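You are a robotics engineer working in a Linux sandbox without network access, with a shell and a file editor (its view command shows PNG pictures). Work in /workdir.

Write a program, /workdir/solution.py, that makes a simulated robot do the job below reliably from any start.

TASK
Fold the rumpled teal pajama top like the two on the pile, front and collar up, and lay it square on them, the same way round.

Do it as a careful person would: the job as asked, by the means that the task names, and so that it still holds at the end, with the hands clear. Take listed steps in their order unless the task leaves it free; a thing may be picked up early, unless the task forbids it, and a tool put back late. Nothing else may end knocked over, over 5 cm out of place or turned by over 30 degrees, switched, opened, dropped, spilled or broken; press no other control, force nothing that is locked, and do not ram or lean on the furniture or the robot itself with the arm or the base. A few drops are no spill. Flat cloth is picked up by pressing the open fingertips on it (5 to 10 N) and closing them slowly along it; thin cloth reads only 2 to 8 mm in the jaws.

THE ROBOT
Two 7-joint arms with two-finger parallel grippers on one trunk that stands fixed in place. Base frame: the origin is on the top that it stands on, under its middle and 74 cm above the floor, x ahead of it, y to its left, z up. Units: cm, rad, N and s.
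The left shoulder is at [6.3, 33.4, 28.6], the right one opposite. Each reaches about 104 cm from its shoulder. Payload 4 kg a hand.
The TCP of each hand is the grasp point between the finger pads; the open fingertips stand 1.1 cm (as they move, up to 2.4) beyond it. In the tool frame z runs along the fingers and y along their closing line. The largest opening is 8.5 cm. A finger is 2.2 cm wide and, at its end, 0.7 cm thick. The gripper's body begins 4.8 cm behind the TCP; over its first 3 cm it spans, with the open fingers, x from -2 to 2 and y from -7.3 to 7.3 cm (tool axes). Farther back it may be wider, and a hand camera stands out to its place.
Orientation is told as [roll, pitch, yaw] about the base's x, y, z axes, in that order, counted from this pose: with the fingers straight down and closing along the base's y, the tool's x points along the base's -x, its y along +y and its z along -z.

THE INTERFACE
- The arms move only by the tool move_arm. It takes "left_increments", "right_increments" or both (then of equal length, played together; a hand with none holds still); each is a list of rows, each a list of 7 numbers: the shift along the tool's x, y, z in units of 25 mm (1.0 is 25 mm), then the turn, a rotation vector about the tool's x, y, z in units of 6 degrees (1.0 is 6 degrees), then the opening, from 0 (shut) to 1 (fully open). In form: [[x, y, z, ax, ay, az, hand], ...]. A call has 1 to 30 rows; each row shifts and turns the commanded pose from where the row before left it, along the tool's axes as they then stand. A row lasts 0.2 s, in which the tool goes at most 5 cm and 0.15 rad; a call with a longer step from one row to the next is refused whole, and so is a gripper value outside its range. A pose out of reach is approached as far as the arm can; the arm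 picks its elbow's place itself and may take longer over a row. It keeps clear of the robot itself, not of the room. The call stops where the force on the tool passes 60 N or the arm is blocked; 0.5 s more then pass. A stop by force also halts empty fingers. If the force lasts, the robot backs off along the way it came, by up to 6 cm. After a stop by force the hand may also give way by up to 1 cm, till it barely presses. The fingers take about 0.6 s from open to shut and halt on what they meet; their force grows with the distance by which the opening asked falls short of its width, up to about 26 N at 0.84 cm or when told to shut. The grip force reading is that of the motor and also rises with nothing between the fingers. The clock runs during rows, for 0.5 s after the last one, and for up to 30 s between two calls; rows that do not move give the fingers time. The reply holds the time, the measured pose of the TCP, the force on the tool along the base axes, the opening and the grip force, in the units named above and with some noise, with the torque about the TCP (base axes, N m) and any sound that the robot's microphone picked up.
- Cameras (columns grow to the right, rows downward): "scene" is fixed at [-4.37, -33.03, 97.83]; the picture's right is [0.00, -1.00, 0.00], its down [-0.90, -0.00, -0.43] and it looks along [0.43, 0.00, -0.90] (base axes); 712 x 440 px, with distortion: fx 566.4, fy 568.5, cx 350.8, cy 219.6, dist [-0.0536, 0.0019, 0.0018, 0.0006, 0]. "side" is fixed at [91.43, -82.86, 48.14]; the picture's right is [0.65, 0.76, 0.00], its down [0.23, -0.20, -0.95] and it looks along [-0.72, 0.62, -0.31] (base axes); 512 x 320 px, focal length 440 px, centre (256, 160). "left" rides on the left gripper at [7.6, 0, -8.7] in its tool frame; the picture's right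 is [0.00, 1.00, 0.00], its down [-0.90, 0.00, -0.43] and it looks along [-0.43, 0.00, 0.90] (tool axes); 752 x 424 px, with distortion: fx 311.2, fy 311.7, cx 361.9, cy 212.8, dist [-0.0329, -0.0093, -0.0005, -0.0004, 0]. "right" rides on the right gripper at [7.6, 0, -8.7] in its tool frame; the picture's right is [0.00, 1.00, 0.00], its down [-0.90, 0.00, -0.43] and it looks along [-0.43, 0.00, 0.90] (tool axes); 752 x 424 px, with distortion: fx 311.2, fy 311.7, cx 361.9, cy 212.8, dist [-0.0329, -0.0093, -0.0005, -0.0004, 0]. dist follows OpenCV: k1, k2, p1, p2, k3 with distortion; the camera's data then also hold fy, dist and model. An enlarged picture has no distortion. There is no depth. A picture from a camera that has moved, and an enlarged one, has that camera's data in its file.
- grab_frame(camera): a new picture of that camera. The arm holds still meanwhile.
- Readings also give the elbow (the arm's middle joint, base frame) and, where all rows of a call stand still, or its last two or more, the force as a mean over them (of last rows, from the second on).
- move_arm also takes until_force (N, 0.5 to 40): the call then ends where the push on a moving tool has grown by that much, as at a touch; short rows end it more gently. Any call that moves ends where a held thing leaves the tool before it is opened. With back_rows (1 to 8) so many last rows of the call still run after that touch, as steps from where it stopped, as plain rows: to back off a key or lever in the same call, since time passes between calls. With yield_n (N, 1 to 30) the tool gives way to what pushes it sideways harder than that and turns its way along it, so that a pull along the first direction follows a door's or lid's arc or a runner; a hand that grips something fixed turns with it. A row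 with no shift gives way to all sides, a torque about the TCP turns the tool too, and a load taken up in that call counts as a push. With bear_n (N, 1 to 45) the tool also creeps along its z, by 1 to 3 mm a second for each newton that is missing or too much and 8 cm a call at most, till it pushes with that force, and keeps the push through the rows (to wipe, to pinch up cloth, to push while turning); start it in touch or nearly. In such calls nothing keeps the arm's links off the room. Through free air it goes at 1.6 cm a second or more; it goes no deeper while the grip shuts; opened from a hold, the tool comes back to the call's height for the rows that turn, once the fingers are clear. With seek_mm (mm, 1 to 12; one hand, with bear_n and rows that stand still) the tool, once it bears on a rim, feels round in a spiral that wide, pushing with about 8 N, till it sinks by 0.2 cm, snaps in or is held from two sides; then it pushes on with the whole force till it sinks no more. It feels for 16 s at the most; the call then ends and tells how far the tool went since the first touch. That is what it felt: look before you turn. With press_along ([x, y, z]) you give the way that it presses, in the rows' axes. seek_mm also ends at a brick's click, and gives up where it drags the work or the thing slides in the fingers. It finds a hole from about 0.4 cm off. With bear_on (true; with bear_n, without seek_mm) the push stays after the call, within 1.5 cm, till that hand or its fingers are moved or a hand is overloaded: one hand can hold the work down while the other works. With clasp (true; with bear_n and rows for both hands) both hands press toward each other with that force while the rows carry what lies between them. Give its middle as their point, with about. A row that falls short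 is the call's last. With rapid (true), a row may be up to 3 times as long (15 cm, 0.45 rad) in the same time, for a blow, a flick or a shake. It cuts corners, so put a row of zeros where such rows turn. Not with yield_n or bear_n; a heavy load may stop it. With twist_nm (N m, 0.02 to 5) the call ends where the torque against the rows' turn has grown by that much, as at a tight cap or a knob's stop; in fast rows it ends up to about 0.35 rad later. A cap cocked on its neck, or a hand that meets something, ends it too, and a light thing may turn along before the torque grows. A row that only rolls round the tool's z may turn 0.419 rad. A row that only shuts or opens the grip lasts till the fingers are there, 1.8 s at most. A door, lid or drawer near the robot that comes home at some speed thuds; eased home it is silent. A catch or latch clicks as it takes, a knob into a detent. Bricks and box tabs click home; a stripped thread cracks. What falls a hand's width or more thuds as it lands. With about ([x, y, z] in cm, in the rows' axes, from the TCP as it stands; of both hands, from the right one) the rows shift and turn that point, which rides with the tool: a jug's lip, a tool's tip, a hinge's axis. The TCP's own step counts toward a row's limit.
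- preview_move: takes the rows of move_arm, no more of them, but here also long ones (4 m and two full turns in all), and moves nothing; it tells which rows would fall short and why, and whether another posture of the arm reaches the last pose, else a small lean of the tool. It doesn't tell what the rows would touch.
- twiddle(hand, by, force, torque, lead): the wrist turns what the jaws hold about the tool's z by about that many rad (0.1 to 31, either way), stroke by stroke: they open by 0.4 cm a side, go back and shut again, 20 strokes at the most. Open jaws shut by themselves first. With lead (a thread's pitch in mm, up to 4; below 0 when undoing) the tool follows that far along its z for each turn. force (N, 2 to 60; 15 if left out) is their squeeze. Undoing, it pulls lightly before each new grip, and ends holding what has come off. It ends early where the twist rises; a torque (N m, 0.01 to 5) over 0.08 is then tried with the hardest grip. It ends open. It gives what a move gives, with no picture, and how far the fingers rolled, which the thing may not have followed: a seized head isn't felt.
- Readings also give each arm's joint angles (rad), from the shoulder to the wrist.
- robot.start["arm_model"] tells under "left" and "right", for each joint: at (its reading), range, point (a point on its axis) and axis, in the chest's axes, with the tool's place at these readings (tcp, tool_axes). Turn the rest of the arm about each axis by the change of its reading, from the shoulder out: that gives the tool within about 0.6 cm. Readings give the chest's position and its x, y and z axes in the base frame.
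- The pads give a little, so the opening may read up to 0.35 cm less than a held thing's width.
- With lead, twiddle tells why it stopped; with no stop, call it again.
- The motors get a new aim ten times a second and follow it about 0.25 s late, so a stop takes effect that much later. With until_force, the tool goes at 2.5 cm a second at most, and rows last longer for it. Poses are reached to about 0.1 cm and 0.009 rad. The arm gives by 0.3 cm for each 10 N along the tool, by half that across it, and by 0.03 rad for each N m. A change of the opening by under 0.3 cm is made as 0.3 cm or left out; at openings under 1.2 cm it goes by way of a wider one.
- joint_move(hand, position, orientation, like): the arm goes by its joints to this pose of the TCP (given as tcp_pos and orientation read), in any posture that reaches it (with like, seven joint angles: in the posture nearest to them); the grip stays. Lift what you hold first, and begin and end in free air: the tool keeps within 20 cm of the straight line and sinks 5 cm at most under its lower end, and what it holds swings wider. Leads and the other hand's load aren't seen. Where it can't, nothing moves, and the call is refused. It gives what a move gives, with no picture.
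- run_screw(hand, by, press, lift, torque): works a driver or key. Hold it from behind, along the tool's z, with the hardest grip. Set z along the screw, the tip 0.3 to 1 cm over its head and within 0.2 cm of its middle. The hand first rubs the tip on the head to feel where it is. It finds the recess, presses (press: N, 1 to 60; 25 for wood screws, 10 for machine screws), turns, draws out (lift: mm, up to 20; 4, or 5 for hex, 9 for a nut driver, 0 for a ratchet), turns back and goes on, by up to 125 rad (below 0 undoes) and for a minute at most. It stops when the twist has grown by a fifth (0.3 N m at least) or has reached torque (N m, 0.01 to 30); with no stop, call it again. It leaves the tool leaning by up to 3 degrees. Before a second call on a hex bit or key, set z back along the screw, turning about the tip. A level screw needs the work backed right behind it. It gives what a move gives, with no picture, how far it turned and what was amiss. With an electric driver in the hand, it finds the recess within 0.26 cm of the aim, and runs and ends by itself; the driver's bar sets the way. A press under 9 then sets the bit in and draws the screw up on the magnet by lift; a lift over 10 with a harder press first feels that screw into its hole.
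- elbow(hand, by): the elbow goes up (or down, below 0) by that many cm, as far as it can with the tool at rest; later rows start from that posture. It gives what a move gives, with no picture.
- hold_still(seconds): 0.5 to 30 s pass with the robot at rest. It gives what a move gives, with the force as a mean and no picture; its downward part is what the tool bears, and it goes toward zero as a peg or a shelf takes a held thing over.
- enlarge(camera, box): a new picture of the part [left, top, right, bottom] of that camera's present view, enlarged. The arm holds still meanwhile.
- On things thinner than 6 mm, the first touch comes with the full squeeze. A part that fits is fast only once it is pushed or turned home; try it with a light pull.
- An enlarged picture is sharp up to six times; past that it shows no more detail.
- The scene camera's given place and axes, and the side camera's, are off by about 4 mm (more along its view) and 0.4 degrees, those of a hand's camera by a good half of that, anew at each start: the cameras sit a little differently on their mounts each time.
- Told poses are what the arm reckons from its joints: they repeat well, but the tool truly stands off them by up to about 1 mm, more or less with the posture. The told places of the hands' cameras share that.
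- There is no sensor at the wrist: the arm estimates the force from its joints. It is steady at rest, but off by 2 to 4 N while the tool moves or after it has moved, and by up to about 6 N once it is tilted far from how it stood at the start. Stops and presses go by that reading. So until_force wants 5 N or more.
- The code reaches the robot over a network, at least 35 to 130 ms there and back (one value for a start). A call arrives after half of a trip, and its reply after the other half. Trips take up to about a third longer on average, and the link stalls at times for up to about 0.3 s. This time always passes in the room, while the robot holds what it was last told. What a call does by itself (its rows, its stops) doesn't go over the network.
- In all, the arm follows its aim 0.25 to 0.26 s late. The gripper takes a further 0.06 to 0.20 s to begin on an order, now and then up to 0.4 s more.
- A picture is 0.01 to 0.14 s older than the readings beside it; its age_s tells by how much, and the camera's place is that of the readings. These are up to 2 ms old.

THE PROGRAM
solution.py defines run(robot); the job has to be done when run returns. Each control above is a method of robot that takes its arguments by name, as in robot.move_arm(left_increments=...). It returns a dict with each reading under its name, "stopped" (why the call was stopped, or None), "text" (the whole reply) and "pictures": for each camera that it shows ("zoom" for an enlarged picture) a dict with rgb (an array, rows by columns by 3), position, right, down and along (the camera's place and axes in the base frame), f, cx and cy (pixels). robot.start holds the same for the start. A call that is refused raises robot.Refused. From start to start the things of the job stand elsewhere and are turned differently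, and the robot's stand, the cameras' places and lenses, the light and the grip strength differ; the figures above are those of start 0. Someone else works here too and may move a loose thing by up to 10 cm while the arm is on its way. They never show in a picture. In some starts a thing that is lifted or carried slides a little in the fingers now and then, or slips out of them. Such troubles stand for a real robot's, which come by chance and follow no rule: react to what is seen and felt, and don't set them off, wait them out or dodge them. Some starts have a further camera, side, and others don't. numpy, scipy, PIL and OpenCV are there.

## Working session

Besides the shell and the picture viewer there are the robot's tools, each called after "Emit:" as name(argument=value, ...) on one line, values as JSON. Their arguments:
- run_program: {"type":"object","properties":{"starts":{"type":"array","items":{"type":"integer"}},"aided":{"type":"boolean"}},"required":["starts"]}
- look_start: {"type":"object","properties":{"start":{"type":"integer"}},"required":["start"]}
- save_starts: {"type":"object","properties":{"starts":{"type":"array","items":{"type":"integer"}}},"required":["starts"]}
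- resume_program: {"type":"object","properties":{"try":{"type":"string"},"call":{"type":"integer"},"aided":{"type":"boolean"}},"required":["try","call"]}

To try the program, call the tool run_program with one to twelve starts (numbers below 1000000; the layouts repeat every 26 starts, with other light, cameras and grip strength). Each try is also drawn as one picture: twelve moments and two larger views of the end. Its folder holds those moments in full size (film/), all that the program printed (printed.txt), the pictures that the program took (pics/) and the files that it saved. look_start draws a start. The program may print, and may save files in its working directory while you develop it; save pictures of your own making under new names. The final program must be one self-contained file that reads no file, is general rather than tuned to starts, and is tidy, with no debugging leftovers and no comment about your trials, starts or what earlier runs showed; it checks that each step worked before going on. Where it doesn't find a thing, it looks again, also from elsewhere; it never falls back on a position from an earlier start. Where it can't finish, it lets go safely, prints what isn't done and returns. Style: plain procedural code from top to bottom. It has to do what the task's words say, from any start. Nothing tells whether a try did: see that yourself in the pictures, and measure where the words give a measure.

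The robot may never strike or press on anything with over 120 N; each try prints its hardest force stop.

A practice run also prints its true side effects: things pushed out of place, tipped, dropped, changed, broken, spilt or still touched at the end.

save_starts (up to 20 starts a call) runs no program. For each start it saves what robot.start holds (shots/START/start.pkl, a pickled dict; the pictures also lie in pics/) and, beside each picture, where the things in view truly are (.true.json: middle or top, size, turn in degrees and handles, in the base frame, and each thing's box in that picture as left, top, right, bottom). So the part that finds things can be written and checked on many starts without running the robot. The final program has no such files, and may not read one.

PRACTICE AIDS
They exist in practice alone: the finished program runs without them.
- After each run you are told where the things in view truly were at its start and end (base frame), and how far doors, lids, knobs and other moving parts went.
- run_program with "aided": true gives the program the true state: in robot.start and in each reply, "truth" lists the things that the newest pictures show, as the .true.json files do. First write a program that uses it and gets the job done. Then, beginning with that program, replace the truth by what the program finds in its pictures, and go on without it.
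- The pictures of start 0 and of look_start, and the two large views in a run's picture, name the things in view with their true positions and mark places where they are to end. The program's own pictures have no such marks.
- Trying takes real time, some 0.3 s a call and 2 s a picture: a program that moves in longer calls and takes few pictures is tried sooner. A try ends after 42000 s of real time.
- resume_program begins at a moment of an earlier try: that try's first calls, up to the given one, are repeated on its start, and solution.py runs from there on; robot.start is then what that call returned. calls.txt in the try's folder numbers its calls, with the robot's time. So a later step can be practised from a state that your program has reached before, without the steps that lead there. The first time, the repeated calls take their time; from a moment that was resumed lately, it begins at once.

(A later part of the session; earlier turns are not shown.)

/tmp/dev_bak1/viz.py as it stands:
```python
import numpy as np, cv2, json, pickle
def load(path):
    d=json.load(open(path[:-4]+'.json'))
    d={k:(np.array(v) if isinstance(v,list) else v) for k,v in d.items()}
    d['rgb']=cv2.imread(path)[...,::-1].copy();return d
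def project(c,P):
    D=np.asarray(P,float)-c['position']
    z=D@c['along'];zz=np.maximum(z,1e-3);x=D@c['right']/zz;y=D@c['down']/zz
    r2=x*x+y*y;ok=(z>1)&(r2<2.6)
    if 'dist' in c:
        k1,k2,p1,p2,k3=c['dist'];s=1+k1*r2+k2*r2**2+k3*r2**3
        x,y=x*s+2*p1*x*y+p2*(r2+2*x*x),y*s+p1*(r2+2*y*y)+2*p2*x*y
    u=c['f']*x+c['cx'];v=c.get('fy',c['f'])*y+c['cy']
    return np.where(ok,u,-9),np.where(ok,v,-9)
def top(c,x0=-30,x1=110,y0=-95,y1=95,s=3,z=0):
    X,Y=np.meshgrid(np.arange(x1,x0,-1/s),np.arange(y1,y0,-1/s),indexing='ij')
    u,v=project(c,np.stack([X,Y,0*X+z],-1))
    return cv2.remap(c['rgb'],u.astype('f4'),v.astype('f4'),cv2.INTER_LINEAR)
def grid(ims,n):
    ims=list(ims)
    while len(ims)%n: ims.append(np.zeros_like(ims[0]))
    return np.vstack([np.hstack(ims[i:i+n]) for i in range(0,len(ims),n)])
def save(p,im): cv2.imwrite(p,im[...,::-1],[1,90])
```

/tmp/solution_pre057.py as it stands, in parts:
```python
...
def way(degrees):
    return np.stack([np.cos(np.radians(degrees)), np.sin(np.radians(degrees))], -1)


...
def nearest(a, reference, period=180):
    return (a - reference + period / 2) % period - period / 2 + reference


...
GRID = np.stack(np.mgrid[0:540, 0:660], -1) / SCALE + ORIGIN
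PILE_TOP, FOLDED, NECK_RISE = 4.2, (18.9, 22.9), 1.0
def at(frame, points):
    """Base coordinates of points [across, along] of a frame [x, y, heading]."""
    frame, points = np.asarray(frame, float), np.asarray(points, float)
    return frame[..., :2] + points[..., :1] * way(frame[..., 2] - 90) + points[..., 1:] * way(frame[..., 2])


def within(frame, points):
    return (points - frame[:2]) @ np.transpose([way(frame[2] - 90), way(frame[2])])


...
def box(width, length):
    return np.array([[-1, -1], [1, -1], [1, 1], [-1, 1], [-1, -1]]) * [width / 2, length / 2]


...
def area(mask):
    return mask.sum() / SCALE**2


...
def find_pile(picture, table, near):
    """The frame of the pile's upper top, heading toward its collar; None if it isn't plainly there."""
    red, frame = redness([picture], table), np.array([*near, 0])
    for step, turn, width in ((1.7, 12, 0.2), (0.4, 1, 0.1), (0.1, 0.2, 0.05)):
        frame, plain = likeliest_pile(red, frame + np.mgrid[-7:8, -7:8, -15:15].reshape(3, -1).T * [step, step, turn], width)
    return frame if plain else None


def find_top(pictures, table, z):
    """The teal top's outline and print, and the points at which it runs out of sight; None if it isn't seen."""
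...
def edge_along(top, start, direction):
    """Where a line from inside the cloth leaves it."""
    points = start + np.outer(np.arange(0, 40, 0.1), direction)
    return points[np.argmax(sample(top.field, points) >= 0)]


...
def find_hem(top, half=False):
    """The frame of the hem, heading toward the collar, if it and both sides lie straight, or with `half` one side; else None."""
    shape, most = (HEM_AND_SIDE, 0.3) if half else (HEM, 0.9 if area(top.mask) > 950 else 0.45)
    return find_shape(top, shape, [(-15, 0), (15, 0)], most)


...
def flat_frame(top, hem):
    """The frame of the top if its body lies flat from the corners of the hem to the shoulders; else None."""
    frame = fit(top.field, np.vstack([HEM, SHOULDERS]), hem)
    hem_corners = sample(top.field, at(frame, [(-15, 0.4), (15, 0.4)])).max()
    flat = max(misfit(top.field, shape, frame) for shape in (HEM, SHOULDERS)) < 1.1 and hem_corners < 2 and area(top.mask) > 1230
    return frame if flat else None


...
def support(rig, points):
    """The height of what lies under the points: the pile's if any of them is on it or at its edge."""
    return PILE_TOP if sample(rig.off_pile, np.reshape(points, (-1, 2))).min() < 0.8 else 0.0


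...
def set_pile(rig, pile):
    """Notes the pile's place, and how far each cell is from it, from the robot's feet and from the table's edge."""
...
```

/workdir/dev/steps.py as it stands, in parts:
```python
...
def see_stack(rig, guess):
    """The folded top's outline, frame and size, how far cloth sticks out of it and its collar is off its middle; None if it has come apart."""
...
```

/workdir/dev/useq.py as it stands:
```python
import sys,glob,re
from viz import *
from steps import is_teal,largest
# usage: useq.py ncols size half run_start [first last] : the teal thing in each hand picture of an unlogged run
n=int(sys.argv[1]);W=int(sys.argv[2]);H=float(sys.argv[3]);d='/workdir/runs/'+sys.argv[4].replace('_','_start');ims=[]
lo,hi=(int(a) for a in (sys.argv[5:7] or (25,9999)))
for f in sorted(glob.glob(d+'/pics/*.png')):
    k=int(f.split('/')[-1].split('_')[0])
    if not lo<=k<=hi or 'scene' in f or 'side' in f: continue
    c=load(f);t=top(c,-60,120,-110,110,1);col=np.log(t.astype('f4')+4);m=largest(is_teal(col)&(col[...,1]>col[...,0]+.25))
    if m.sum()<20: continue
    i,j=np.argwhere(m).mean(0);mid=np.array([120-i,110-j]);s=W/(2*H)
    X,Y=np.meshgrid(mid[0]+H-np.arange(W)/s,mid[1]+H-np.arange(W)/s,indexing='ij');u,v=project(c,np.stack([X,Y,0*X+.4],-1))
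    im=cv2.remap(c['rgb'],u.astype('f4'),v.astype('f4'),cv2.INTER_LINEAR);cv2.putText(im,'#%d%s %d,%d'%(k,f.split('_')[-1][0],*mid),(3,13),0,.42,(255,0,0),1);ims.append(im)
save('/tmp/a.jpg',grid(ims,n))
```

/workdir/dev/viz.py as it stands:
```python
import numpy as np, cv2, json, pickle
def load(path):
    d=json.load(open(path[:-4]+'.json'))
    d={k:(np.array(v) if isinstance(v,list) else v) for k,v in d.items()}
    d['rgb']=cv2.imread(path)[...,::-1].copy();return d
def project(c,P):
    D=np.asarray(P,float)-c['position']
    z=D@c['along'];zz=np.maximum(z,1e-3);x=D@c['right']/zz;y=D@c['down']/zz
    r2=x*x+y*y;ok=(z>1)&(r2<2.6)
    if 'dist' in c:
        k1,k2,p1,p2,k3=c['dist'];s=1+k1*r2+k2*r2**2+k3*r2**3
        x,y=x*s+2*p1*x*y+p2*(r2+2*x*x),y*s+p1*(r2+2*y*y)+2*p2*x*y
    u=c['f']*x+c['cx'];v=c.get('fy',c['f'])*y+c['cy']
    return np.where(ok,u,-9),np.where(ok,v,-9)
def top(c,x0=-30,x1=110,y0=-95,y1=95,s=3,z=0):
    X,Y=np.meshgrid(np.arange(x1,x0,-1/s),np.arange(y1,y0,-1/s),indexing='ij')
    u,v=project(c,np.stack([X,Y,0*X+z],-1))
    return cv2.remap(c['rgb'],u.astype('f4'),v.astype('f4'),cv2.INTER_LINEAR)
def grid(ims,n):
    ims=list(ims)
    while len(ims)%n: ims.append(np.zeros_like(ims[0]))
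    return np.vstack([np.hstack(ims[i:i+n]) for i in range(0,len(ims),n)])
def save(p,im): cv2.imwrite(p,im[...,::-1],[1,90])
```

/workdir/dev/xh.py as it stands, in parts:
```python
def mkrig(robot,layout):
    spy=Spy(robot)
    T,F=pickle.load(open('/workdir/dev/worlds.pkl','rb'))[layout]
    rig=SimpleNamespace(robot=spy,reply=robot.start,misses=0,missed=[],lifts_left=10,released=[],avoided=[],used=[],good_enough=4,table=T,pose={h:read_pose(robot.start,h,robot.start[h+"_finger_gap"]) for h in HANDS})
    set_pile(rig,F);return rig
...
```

View /tmp/a.jpg

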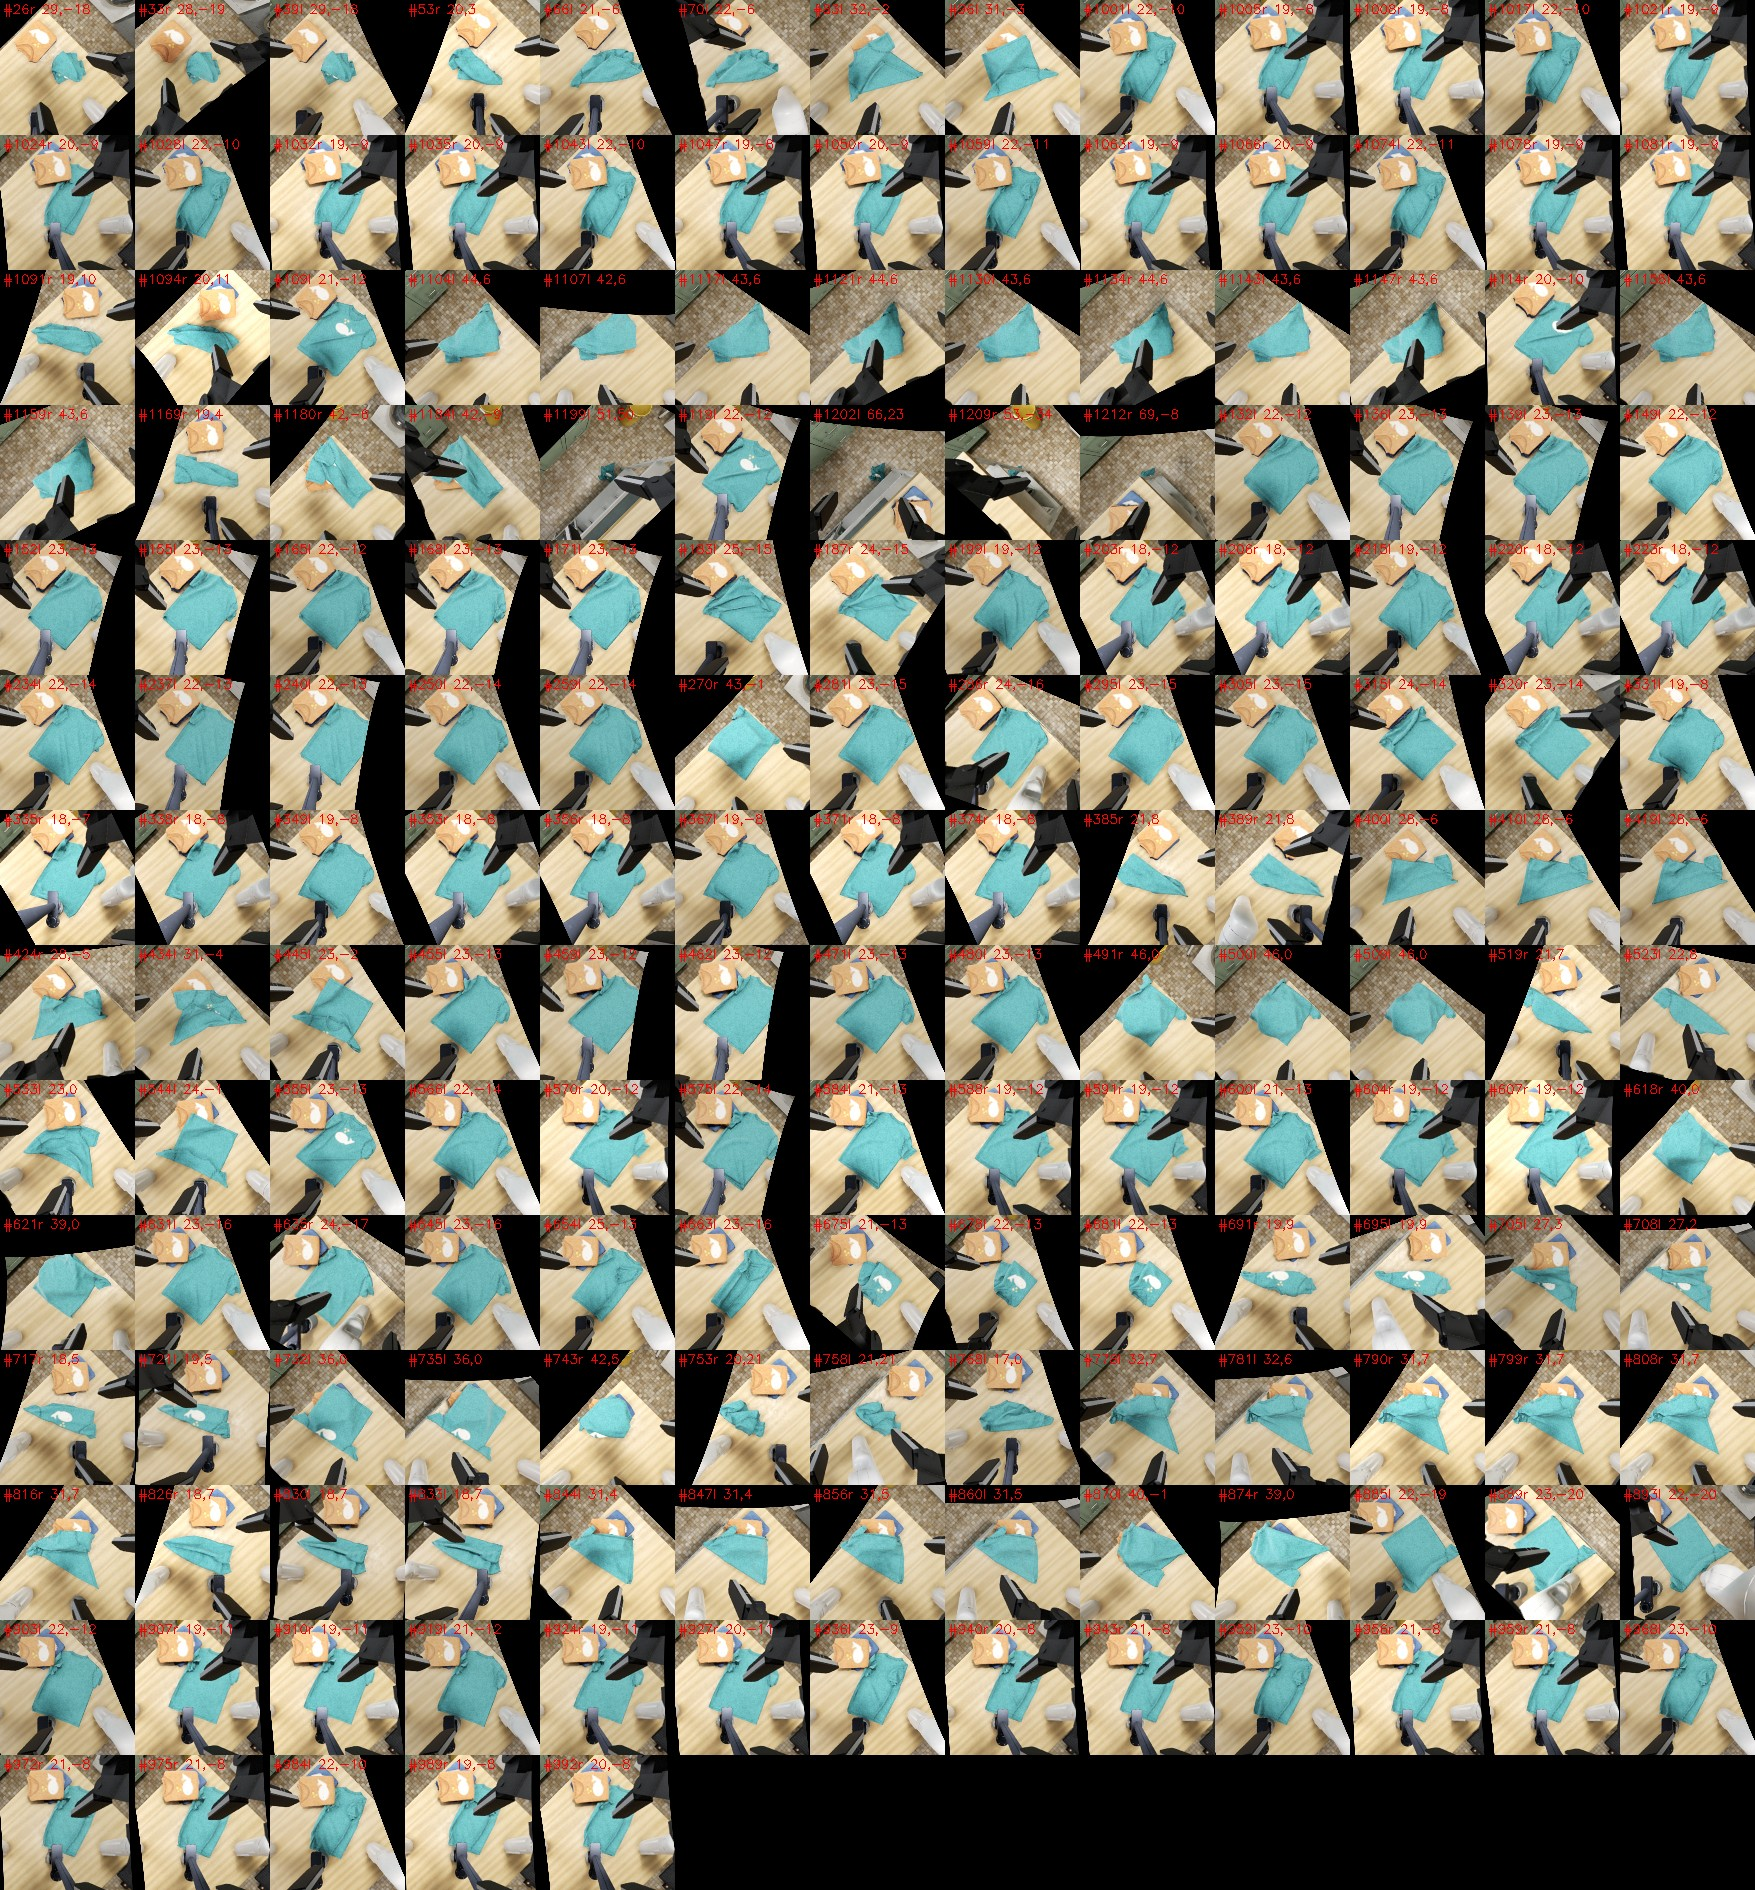

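View /workdir/runs/058_start132/film.png

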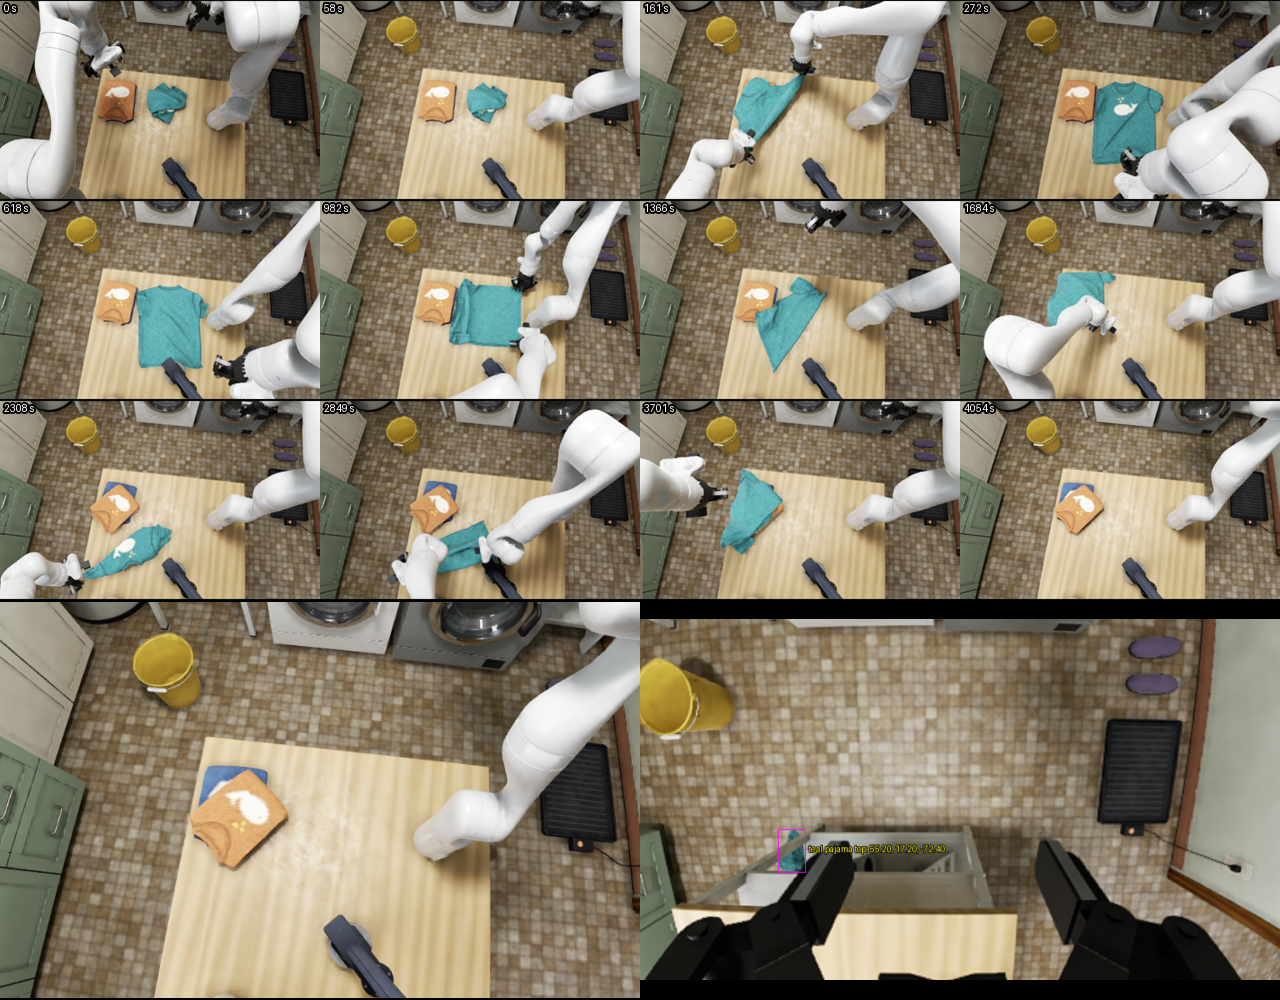

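```bash
cd /workdir/dev; sed -i "s#for f in sorted(glob.glob(d+'/pics/\*.png')):#for f in sorted(glob.glob(d+'/pics/*.png'),key=lambda f:int(f.split('/')[-1].split('_')[0])):#" useq.py; python3 useq.py 13 135 42 058_144; cp /tmp/a.jpg /tmp/b.jpg
cat > stages.py <<'E'
import sys,glob,pickle
import viz
from steps import *
import steps
np.set_printoptions(suppress=True,linewidth=200,precision=1)
# usage: stages.py size run_start:x:y:h ... : flat, half, narrow, stack and end pictures of the last round of unlogged runs
ims=[];W=int(sys.argv[1]);T=np.ones(GRID.shape[:2],bool)
def draw(c,G,z,H,text,lines):
    s=W/(2*H);B,A=np.meshgrid(H-np.arange(W)/s,-H+np.arange(W)/s,indexing='ij');P=at(G,np.stack([A,B],-1));u,v=viz.project(c,np.dstack([P,0*A+z]))
    im=cv2.remap(c['rgb'],u.astype('f4'),v.astype('f4'),cv2.INTER_CUBIC);cv2.putText(im,text,(3,13),0,.42,(255,0,0),1)
    for L in lines: cv2.polylines(im,[np.round((within(G,L)*[1,-1]+H)*s).astype('i4')],False,(0,0,255))
    return im
for a in sys.argv[2:]:
    n,x,y,h=a.split(':');F=np.array([x,y,h],float);d='/workdir/runs/'+n.replace('_','_start')
    rig=SimpleNamespace(table=T,robot=SimpleNamespace(say=lambda *a:0,pile=None));set_pile(rig,F)
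    P=sorted(glob.glob(d+'/pics/*.png'),key=lambda f:int(f.split('/')[-1].split('_')[0]));num=lambda f:int(f.split('/')[-1].split('_')[0])
    groups=[]
    for f in P[-22:]:
        if groups and num(f)-num(groups[-1][-1])<6: groups[-1].append(f)
        else: groups.append([f])
    st={}
    for g in groups[::-1]:
        C=[viz.load(f) for f in g];t=find_top(C,T,.6)
        if t is None: continue
        A=area(t.mask);k='end' if not st else 'stack' if A<600 else 'narrow' if A<900 else 'half' if A<1200 else 'flat'
        if k=='stack' or k not in st: st[k]=(C,t,num(g[0]))
        if k=='flat': break
    C,t,k=st['flat'];G=flat_frame(t,find_hem(t));mid=lambda G:np.array([*at(G,[0,21]),G[2]]);L=lambda G:[at(G,[(q,-2),(q,45)]) for q in (-9.25,0,9.25)]
    ims.append(draw(C[0],mid(G),.4,27,'%s #%d'%(n,k),L(G)));txt=n+' sleeves %s'%np.array([-within(G,t.rim)[:,0].min(),within(G,t.rim)[:,0].max()])
    C,t,k=st['narrow'];ims.append(draw(C[0],mid(G),.6,25,'#%d'%k,L(G)))
    txt+=' edges '+' '.join('%s'%np.array([within(G,edge_along(t,at(G,[0,b]),s*way(G[2]-90)))[0] for b in (3,18,28,36)]) for s in (-1,1))
    for key,head in (('stack',G[2]+180),('end',F[2])):
        C,t,k=st[key];steps.look=lambda rig,target,z,height:find_top(C[-1:],T,z);r=see_stack(rig,np.array([*t.middle,head]))
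        fr=r.frame if r else np.array([*t.middle,head]);ims.append(draw(C[-1],fr,1.2+support(rig,t.middle),15,'#%d'%k,[at(fr,box(*(r.size if r else FOLDED)))]))
        txt+=' | %s out %.1f col %.1f'%(r.size,r.sticking_out,r.collar) if r else ' | none'
    print(txt)
viz.save('/tmp/a.jpg',viz.grid(ims,8))
E
R="057_130:57.7:-26.4:91 057_131:84.2:-30.8:136 057_133:80.7:-34.4:136 057_134:56.4:27.7:181 058_144:51.0:1.4:140 058_135:59.5:-6.1:136 058_136:-12.7:21.4:-89 058_140:52.8:-21.9:90 058_145:37.9:70.1:226 058_153:46.4:27.7:181 058_154:26.4:27.7:181 058_155:27.2:45.4:226 058_141:84.2:-30.9:136"; python3 stages.py 220 $R
```

```text
057_130 sleeves [19.5 22.2] edges [-9.9 -8.9 -8.9 -8.9] [ 9.8 10.4 10.1 10.7] | [19.5 24.1] out 0.7 col 1.0 | [20.  24.1] out 0.3 col 0.8
057_131 sleeves [22.3 20.5] edges [ -9.7  -9.9 -10.1 -11. ] [ 9.4 10.   9.6 10. ] | [21.4 24. ] out 1.1 col -0.8 | [20.1 24.4] out 1.0 col 0.2
057_133 sleeves [22.6 23.1] edges [-9.8 -9.1 -9.2 -9.2] [9.  9.3 9.  9.5] | [18.9 20.8] out 1.5 col 2.0 | [19.1 22. ] out 0.8 col 2.2
057_134 sleeves [24.7 19.9] edges [-8.9 -8.1 -7.2 -6.6] [ 8.7 10.1 10.5 11.1] | [17.9 23.4] out 0.3 col 0.5 | [17.9 23.8] out 0.5 col 0.8
058_144 sleeves [18.4 21.3] edges [-8.1 -8.5 -8.2 -9.4] [ 9.5 10.2 10.  10.3] | [18.8 22.3] out 0.4 col 1.2 | [19.  22.6] out 0.2 col 0.0
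058_135 sleeves [24.2 24.2] edges [-8.2 -9.  -9.2 -9.7] [ 9.2 10.1  9.9 10.1] | [19.2 23.5] out 0.5 col 0.0 | [19.  23.6] out 0.8 col 0.5
058_136 sleeves [21.5 21.9] edges [-8.6 -9.1 -9.1 -8.9] [9.4 9.5 9.2 9.4] | [18.6 24.3] out 0.4 col 0.0 | [18.1 24.5] out 0.8 col 1.0
058_140 sleeves [21.4 24.3] edges [ -8.7  -9.9 -10.2 -10.4] [8.6 8.8 8.7 9.2] | [18.6 24.1] out 0.3 col -0.5 | [19.2 24.4] out 0.3 col -0.2
058_145 sleeves [20.4 20.5] edges [-10.5 -10.3  -9.4  -9.1] [ 9.8 10.   9.7 10.1] | [19.9 22.5] out 0.4 col 1.5 | [20.  21.1] out 0.9 col 2.2
058_153 sleeves [22.  23.9] edges [-9.1 -8.6 -8.6 -8.3] [9.4 9.6 9.6 9.9] | [18.8 24. ] out 0.4 col 0.5 | [19.  22.3] out 0.7 col 1.2
058_154 sleeves [20.6 21.4] edges [-8.  -9.1 -9.  -9.2] [8.5 9.3 9.4 9.5] | [18.3 22.6] out 0.3 col 0.5 | [18.8 22.2] out 0.8 col 1.2Traceback (most recent call last):
  File "/workdir/dev/stages.py", line 28, in <module>
    C,t,k=st['flat'];G=flat_frame(t,find_hem(t));mid=lambda G:np.array([*at(G,[0,21]),G[2]]);L=lambda G:[at(G,[(q,-2),(q,45)]) for q in (-9.25,0,9.25)]
                       ~~~~~~~~~~^^^^^^^^^^^^^^^
  File "/workdir/dev/see.py", line 273, in flat_frame
    frame = fit(top.field, np.vstack([HEM, SHOULDERS]), hem)
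  File "/workdir/dev/see.py", line 143, in fit
    return least_squares(lambda frame: sample(field, at(frame, shape)), guess, loss="cauchy", f_scale=0.8, x_scale=[1, 1, 4]).x
           ~~~~~~~~~~~~~^^^^^^^^^^^^^^^^^^^^^^^^^^^^^^^^^^^^^^^^^^^^^^^^^^^^^^^^^^^^^^^^^^^^^^^^^^^^^^^^^^^^^^^^^^^^^^^^^^^^^
    return func(*args, **kwargs)
    raise ValueError("Initial guess is outside of provided bounds")
ValueError: Initial guess is outside of provided bounds
```

View /tmp/b.jpg

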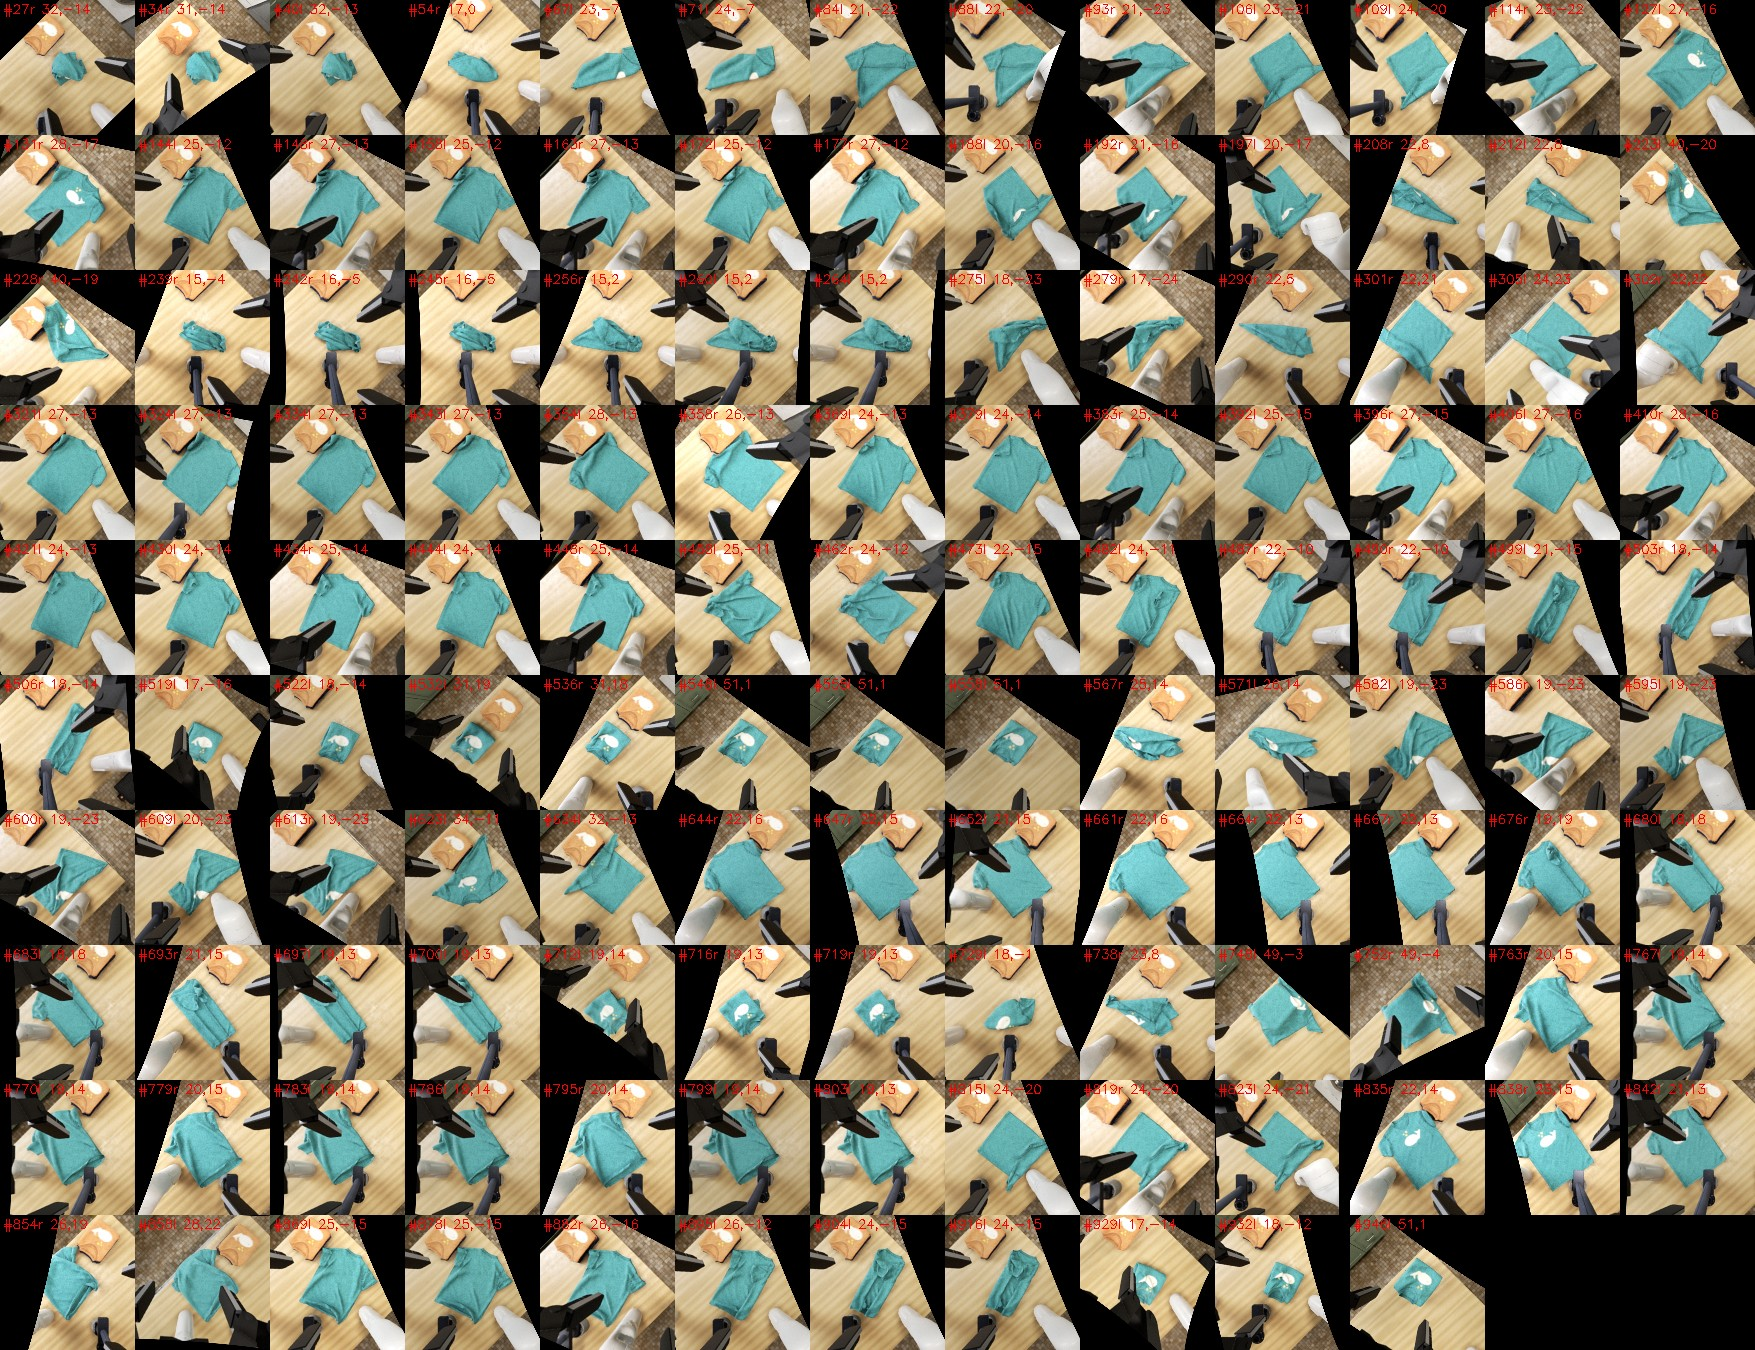

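View /tmp/a.jpg

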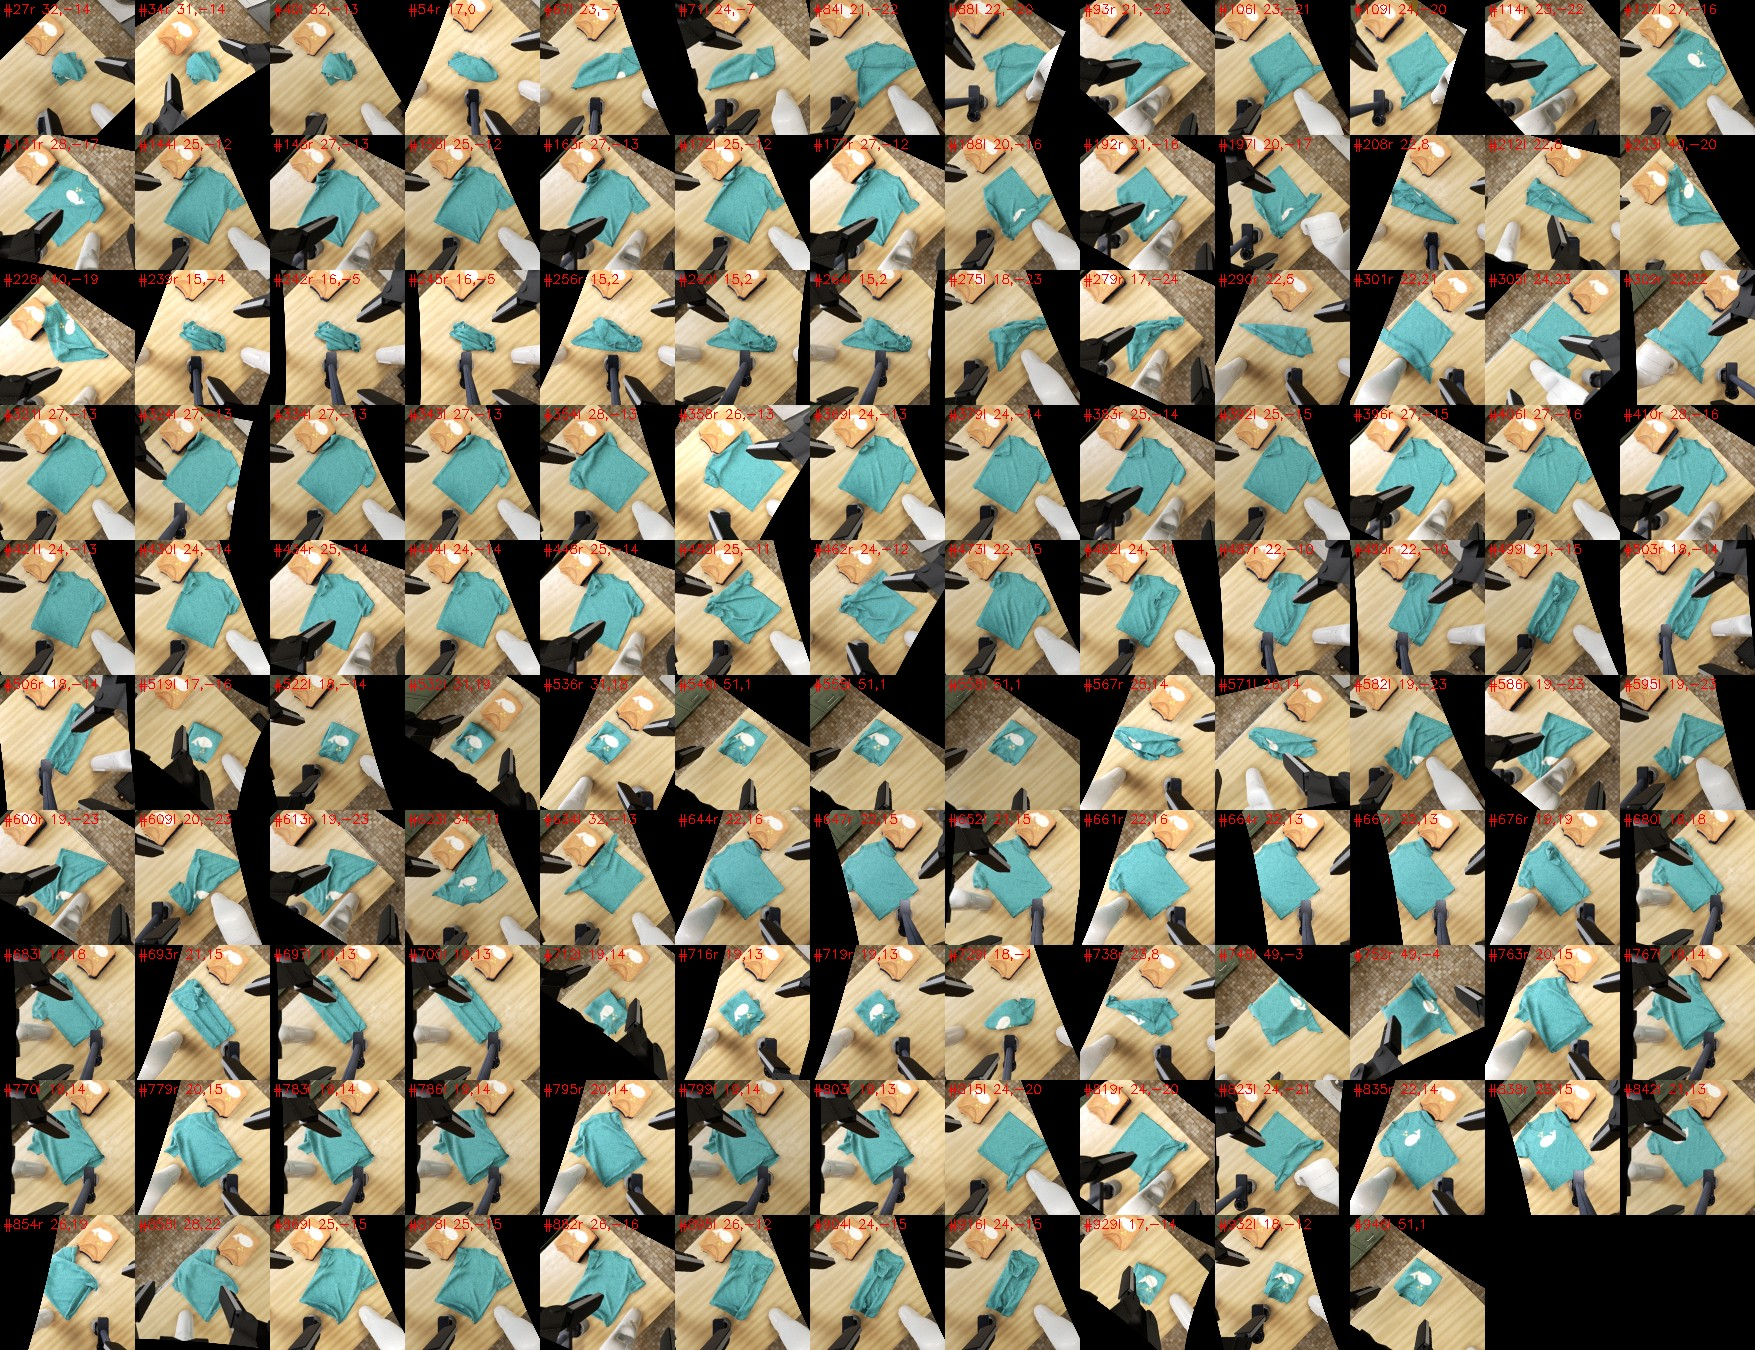

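```bash
cd /workdir/dev; cat > pmove.py <<'E'
import sys,glob,pickle
import viz
from steps import *
np.set_printoptions(suppress=True,linewidth=200,precision=1)
for a in sys.argv[1:]:
    n,x,y,h=a.split(':');F=np.array([x,y,h],float);d='/workdir/runs/'+n.replace('_','_start');T=pickle.load(open('worlds.pkl','rb'))[int(n.split('_')[1])%26][0]
    num=lambda f:int(f.split('/')[-1].split('_')[0]);last=0
    for f in sorted(glob.glob(d+'/pics/*.png'),key=num):
        if num(f)<30: continue
        p=find_pile(viz.load(f),T,F[:2])
        if p is not None:
            if norm(p[:2]-F[:2])>1 or abs(nearest(p[2]-F[2],0,360))>3: print(n,last,'->',num(f),p);F=p
            last=num(f)
E
python3 pmove.py 058_132:45.3:1:136 058_144:52.4:1:136 &
sed -i 's/G=flat_frame(t,find_hem(t));/G=find_hem(t);G=find_hem(t,True) if G is None else G\n    if G is None: continue\n    G=fit(t.field,np.vstack([HEM,SHOULDERS]),G);/' stages.py
R="057_130:57.7:-26.4:91 057_131:84.2:-30.8:136 057_134:56.4:27.7:181 058_144:51.0:1.4:140 058_135:59.5:-6.1:136 058_136:-12.7:21.4:-89 058_140:52.8:-21.9:90 058_145:37.9:70.1:226 058_153:46.4:27.7:181 058_154:26.4:27.7:181 058_155:27.2:45.4:226 058_141:84.2:-30.9:136"; python3 stages.py 220 $R | tail -2; wait
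```

```text
058_154 sleeves [20.6 21.4] edges [-8.  -9.1 -9.  -9.2] [8.5 9.3 9.4 9.5] | [18.3 22.6] out 0.3 col 0.5 | [18.8 22.2] out 0.8 col 1.2
058_141 sleeves [21.8 24.3] edges [-9.4 -9.2 -8.9 -9. ] [9.5 9.7 9.5 9.7] | [18.8 23.4] out 0.4 col 1.2 | [18.8 23.8] out 0.2 col 0.2
058_132 109 -> 114 [ 44.3   1.4 136.4]
058_132 119 -> 132 [ 45.3   1.1 131.2]
058_132 171 -> 187 [ 44.5   2.4 129.6]
058_132 187 -> 199 [ 45.3   1.5 129.8]
058_132 199 -> 203 [ 43.8   1.8 129.6]
058_132 206 -> 215 [ 45.1   1.7 129.2]
058_132 215 -> 220 [ 43.8   1.8 129.6]
058_132 223 -> 234 [ 45.4   1.5 128.2]
058_132 286 -> 295 [ 45.3   1.5 131.4]
058_132 295 -> 320 [ 44.6   2.5 132. ]
058_132 320 -> 331 [ 45.3   1.6 130.8]
058_132 331 -> 335 [ 44.   2. 131.]
058_132 338 -> 349 [ 45.1   1.9 131. ]
058_132 349 -> 353 [ 44.    2.1 131.4]
058_132 356 -> 367 [ 45.1   1.9 131. ]
058_132 367 -> 371 [ 44.    2.  131.4]
058_132 385 -> 459 [43.4  3.2 98.4]
058_132 519 -> 523 [43.7  4.3 97.2]
058_132 533 -> 570 [42.6  4.4 87.8]
058_132 607 -> 635 [43.7  3.  89.2]
058_132 635 -> 675 [43.1  4.8 94.6]
058_132 691 -> 695 [42.6  5.7 95.2]
058_132 717 -> 721 [42.9  4.2 93.4]
058_132 721 -> 753 [43.   5.9 88.4]
058_132 826 -> 830 [42.8  4.6 87.8]
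058_132 889 -> 907 [42.1  6.6 91. ]
058_132 975 -> 989 [40.1  2.6 94.2]
058_132 992 -> 1001 [40.1  0.8 99. ]
058_132 1001 -> 1005 [39.1  1.4 99. ]
058_132 1008 -> 1017 [40.1  0.7 98.8]
058_132 1017 -> 1021 [39.1  1.4 98.8]
058_132 1024 -> 1028 [40.1  0.9 98.6]
058_132 1028 -> 1032 [39.1  1.4 98.8]
058_132 1050 -> 1059 [40.1  0.9 98.6]
058_132 1059 -> 1063 [39.1  1.4 98.8]
058_132 1066 -> 1074 [40.1  0.9 98.6]
058_132 1074 -> 1078 [39.1  1.4 99. ]
058_132 1081 -> 1091 [40.6  3.5 94.4]
058_144 163 -> 172 [ 51.3   0.8 132.4]
058_144 301 -> 305 [ 50.3   1.7 133.2]
058_144 305 -> 321 [ 51.3   0.8 132.4]
058_144 369 -> 379 [ 52.1   1.4 142.4]
058_144 434 -> 444 [ 51.4   1.3 137.6]
058_144 786 -> 795 [ 50.3   1.4 141. ]
058_144 815 -> 819 [ 51.3   1.2 140. ]
058_144 819 -> 835 [ 50.3   1.5 140.6]
```

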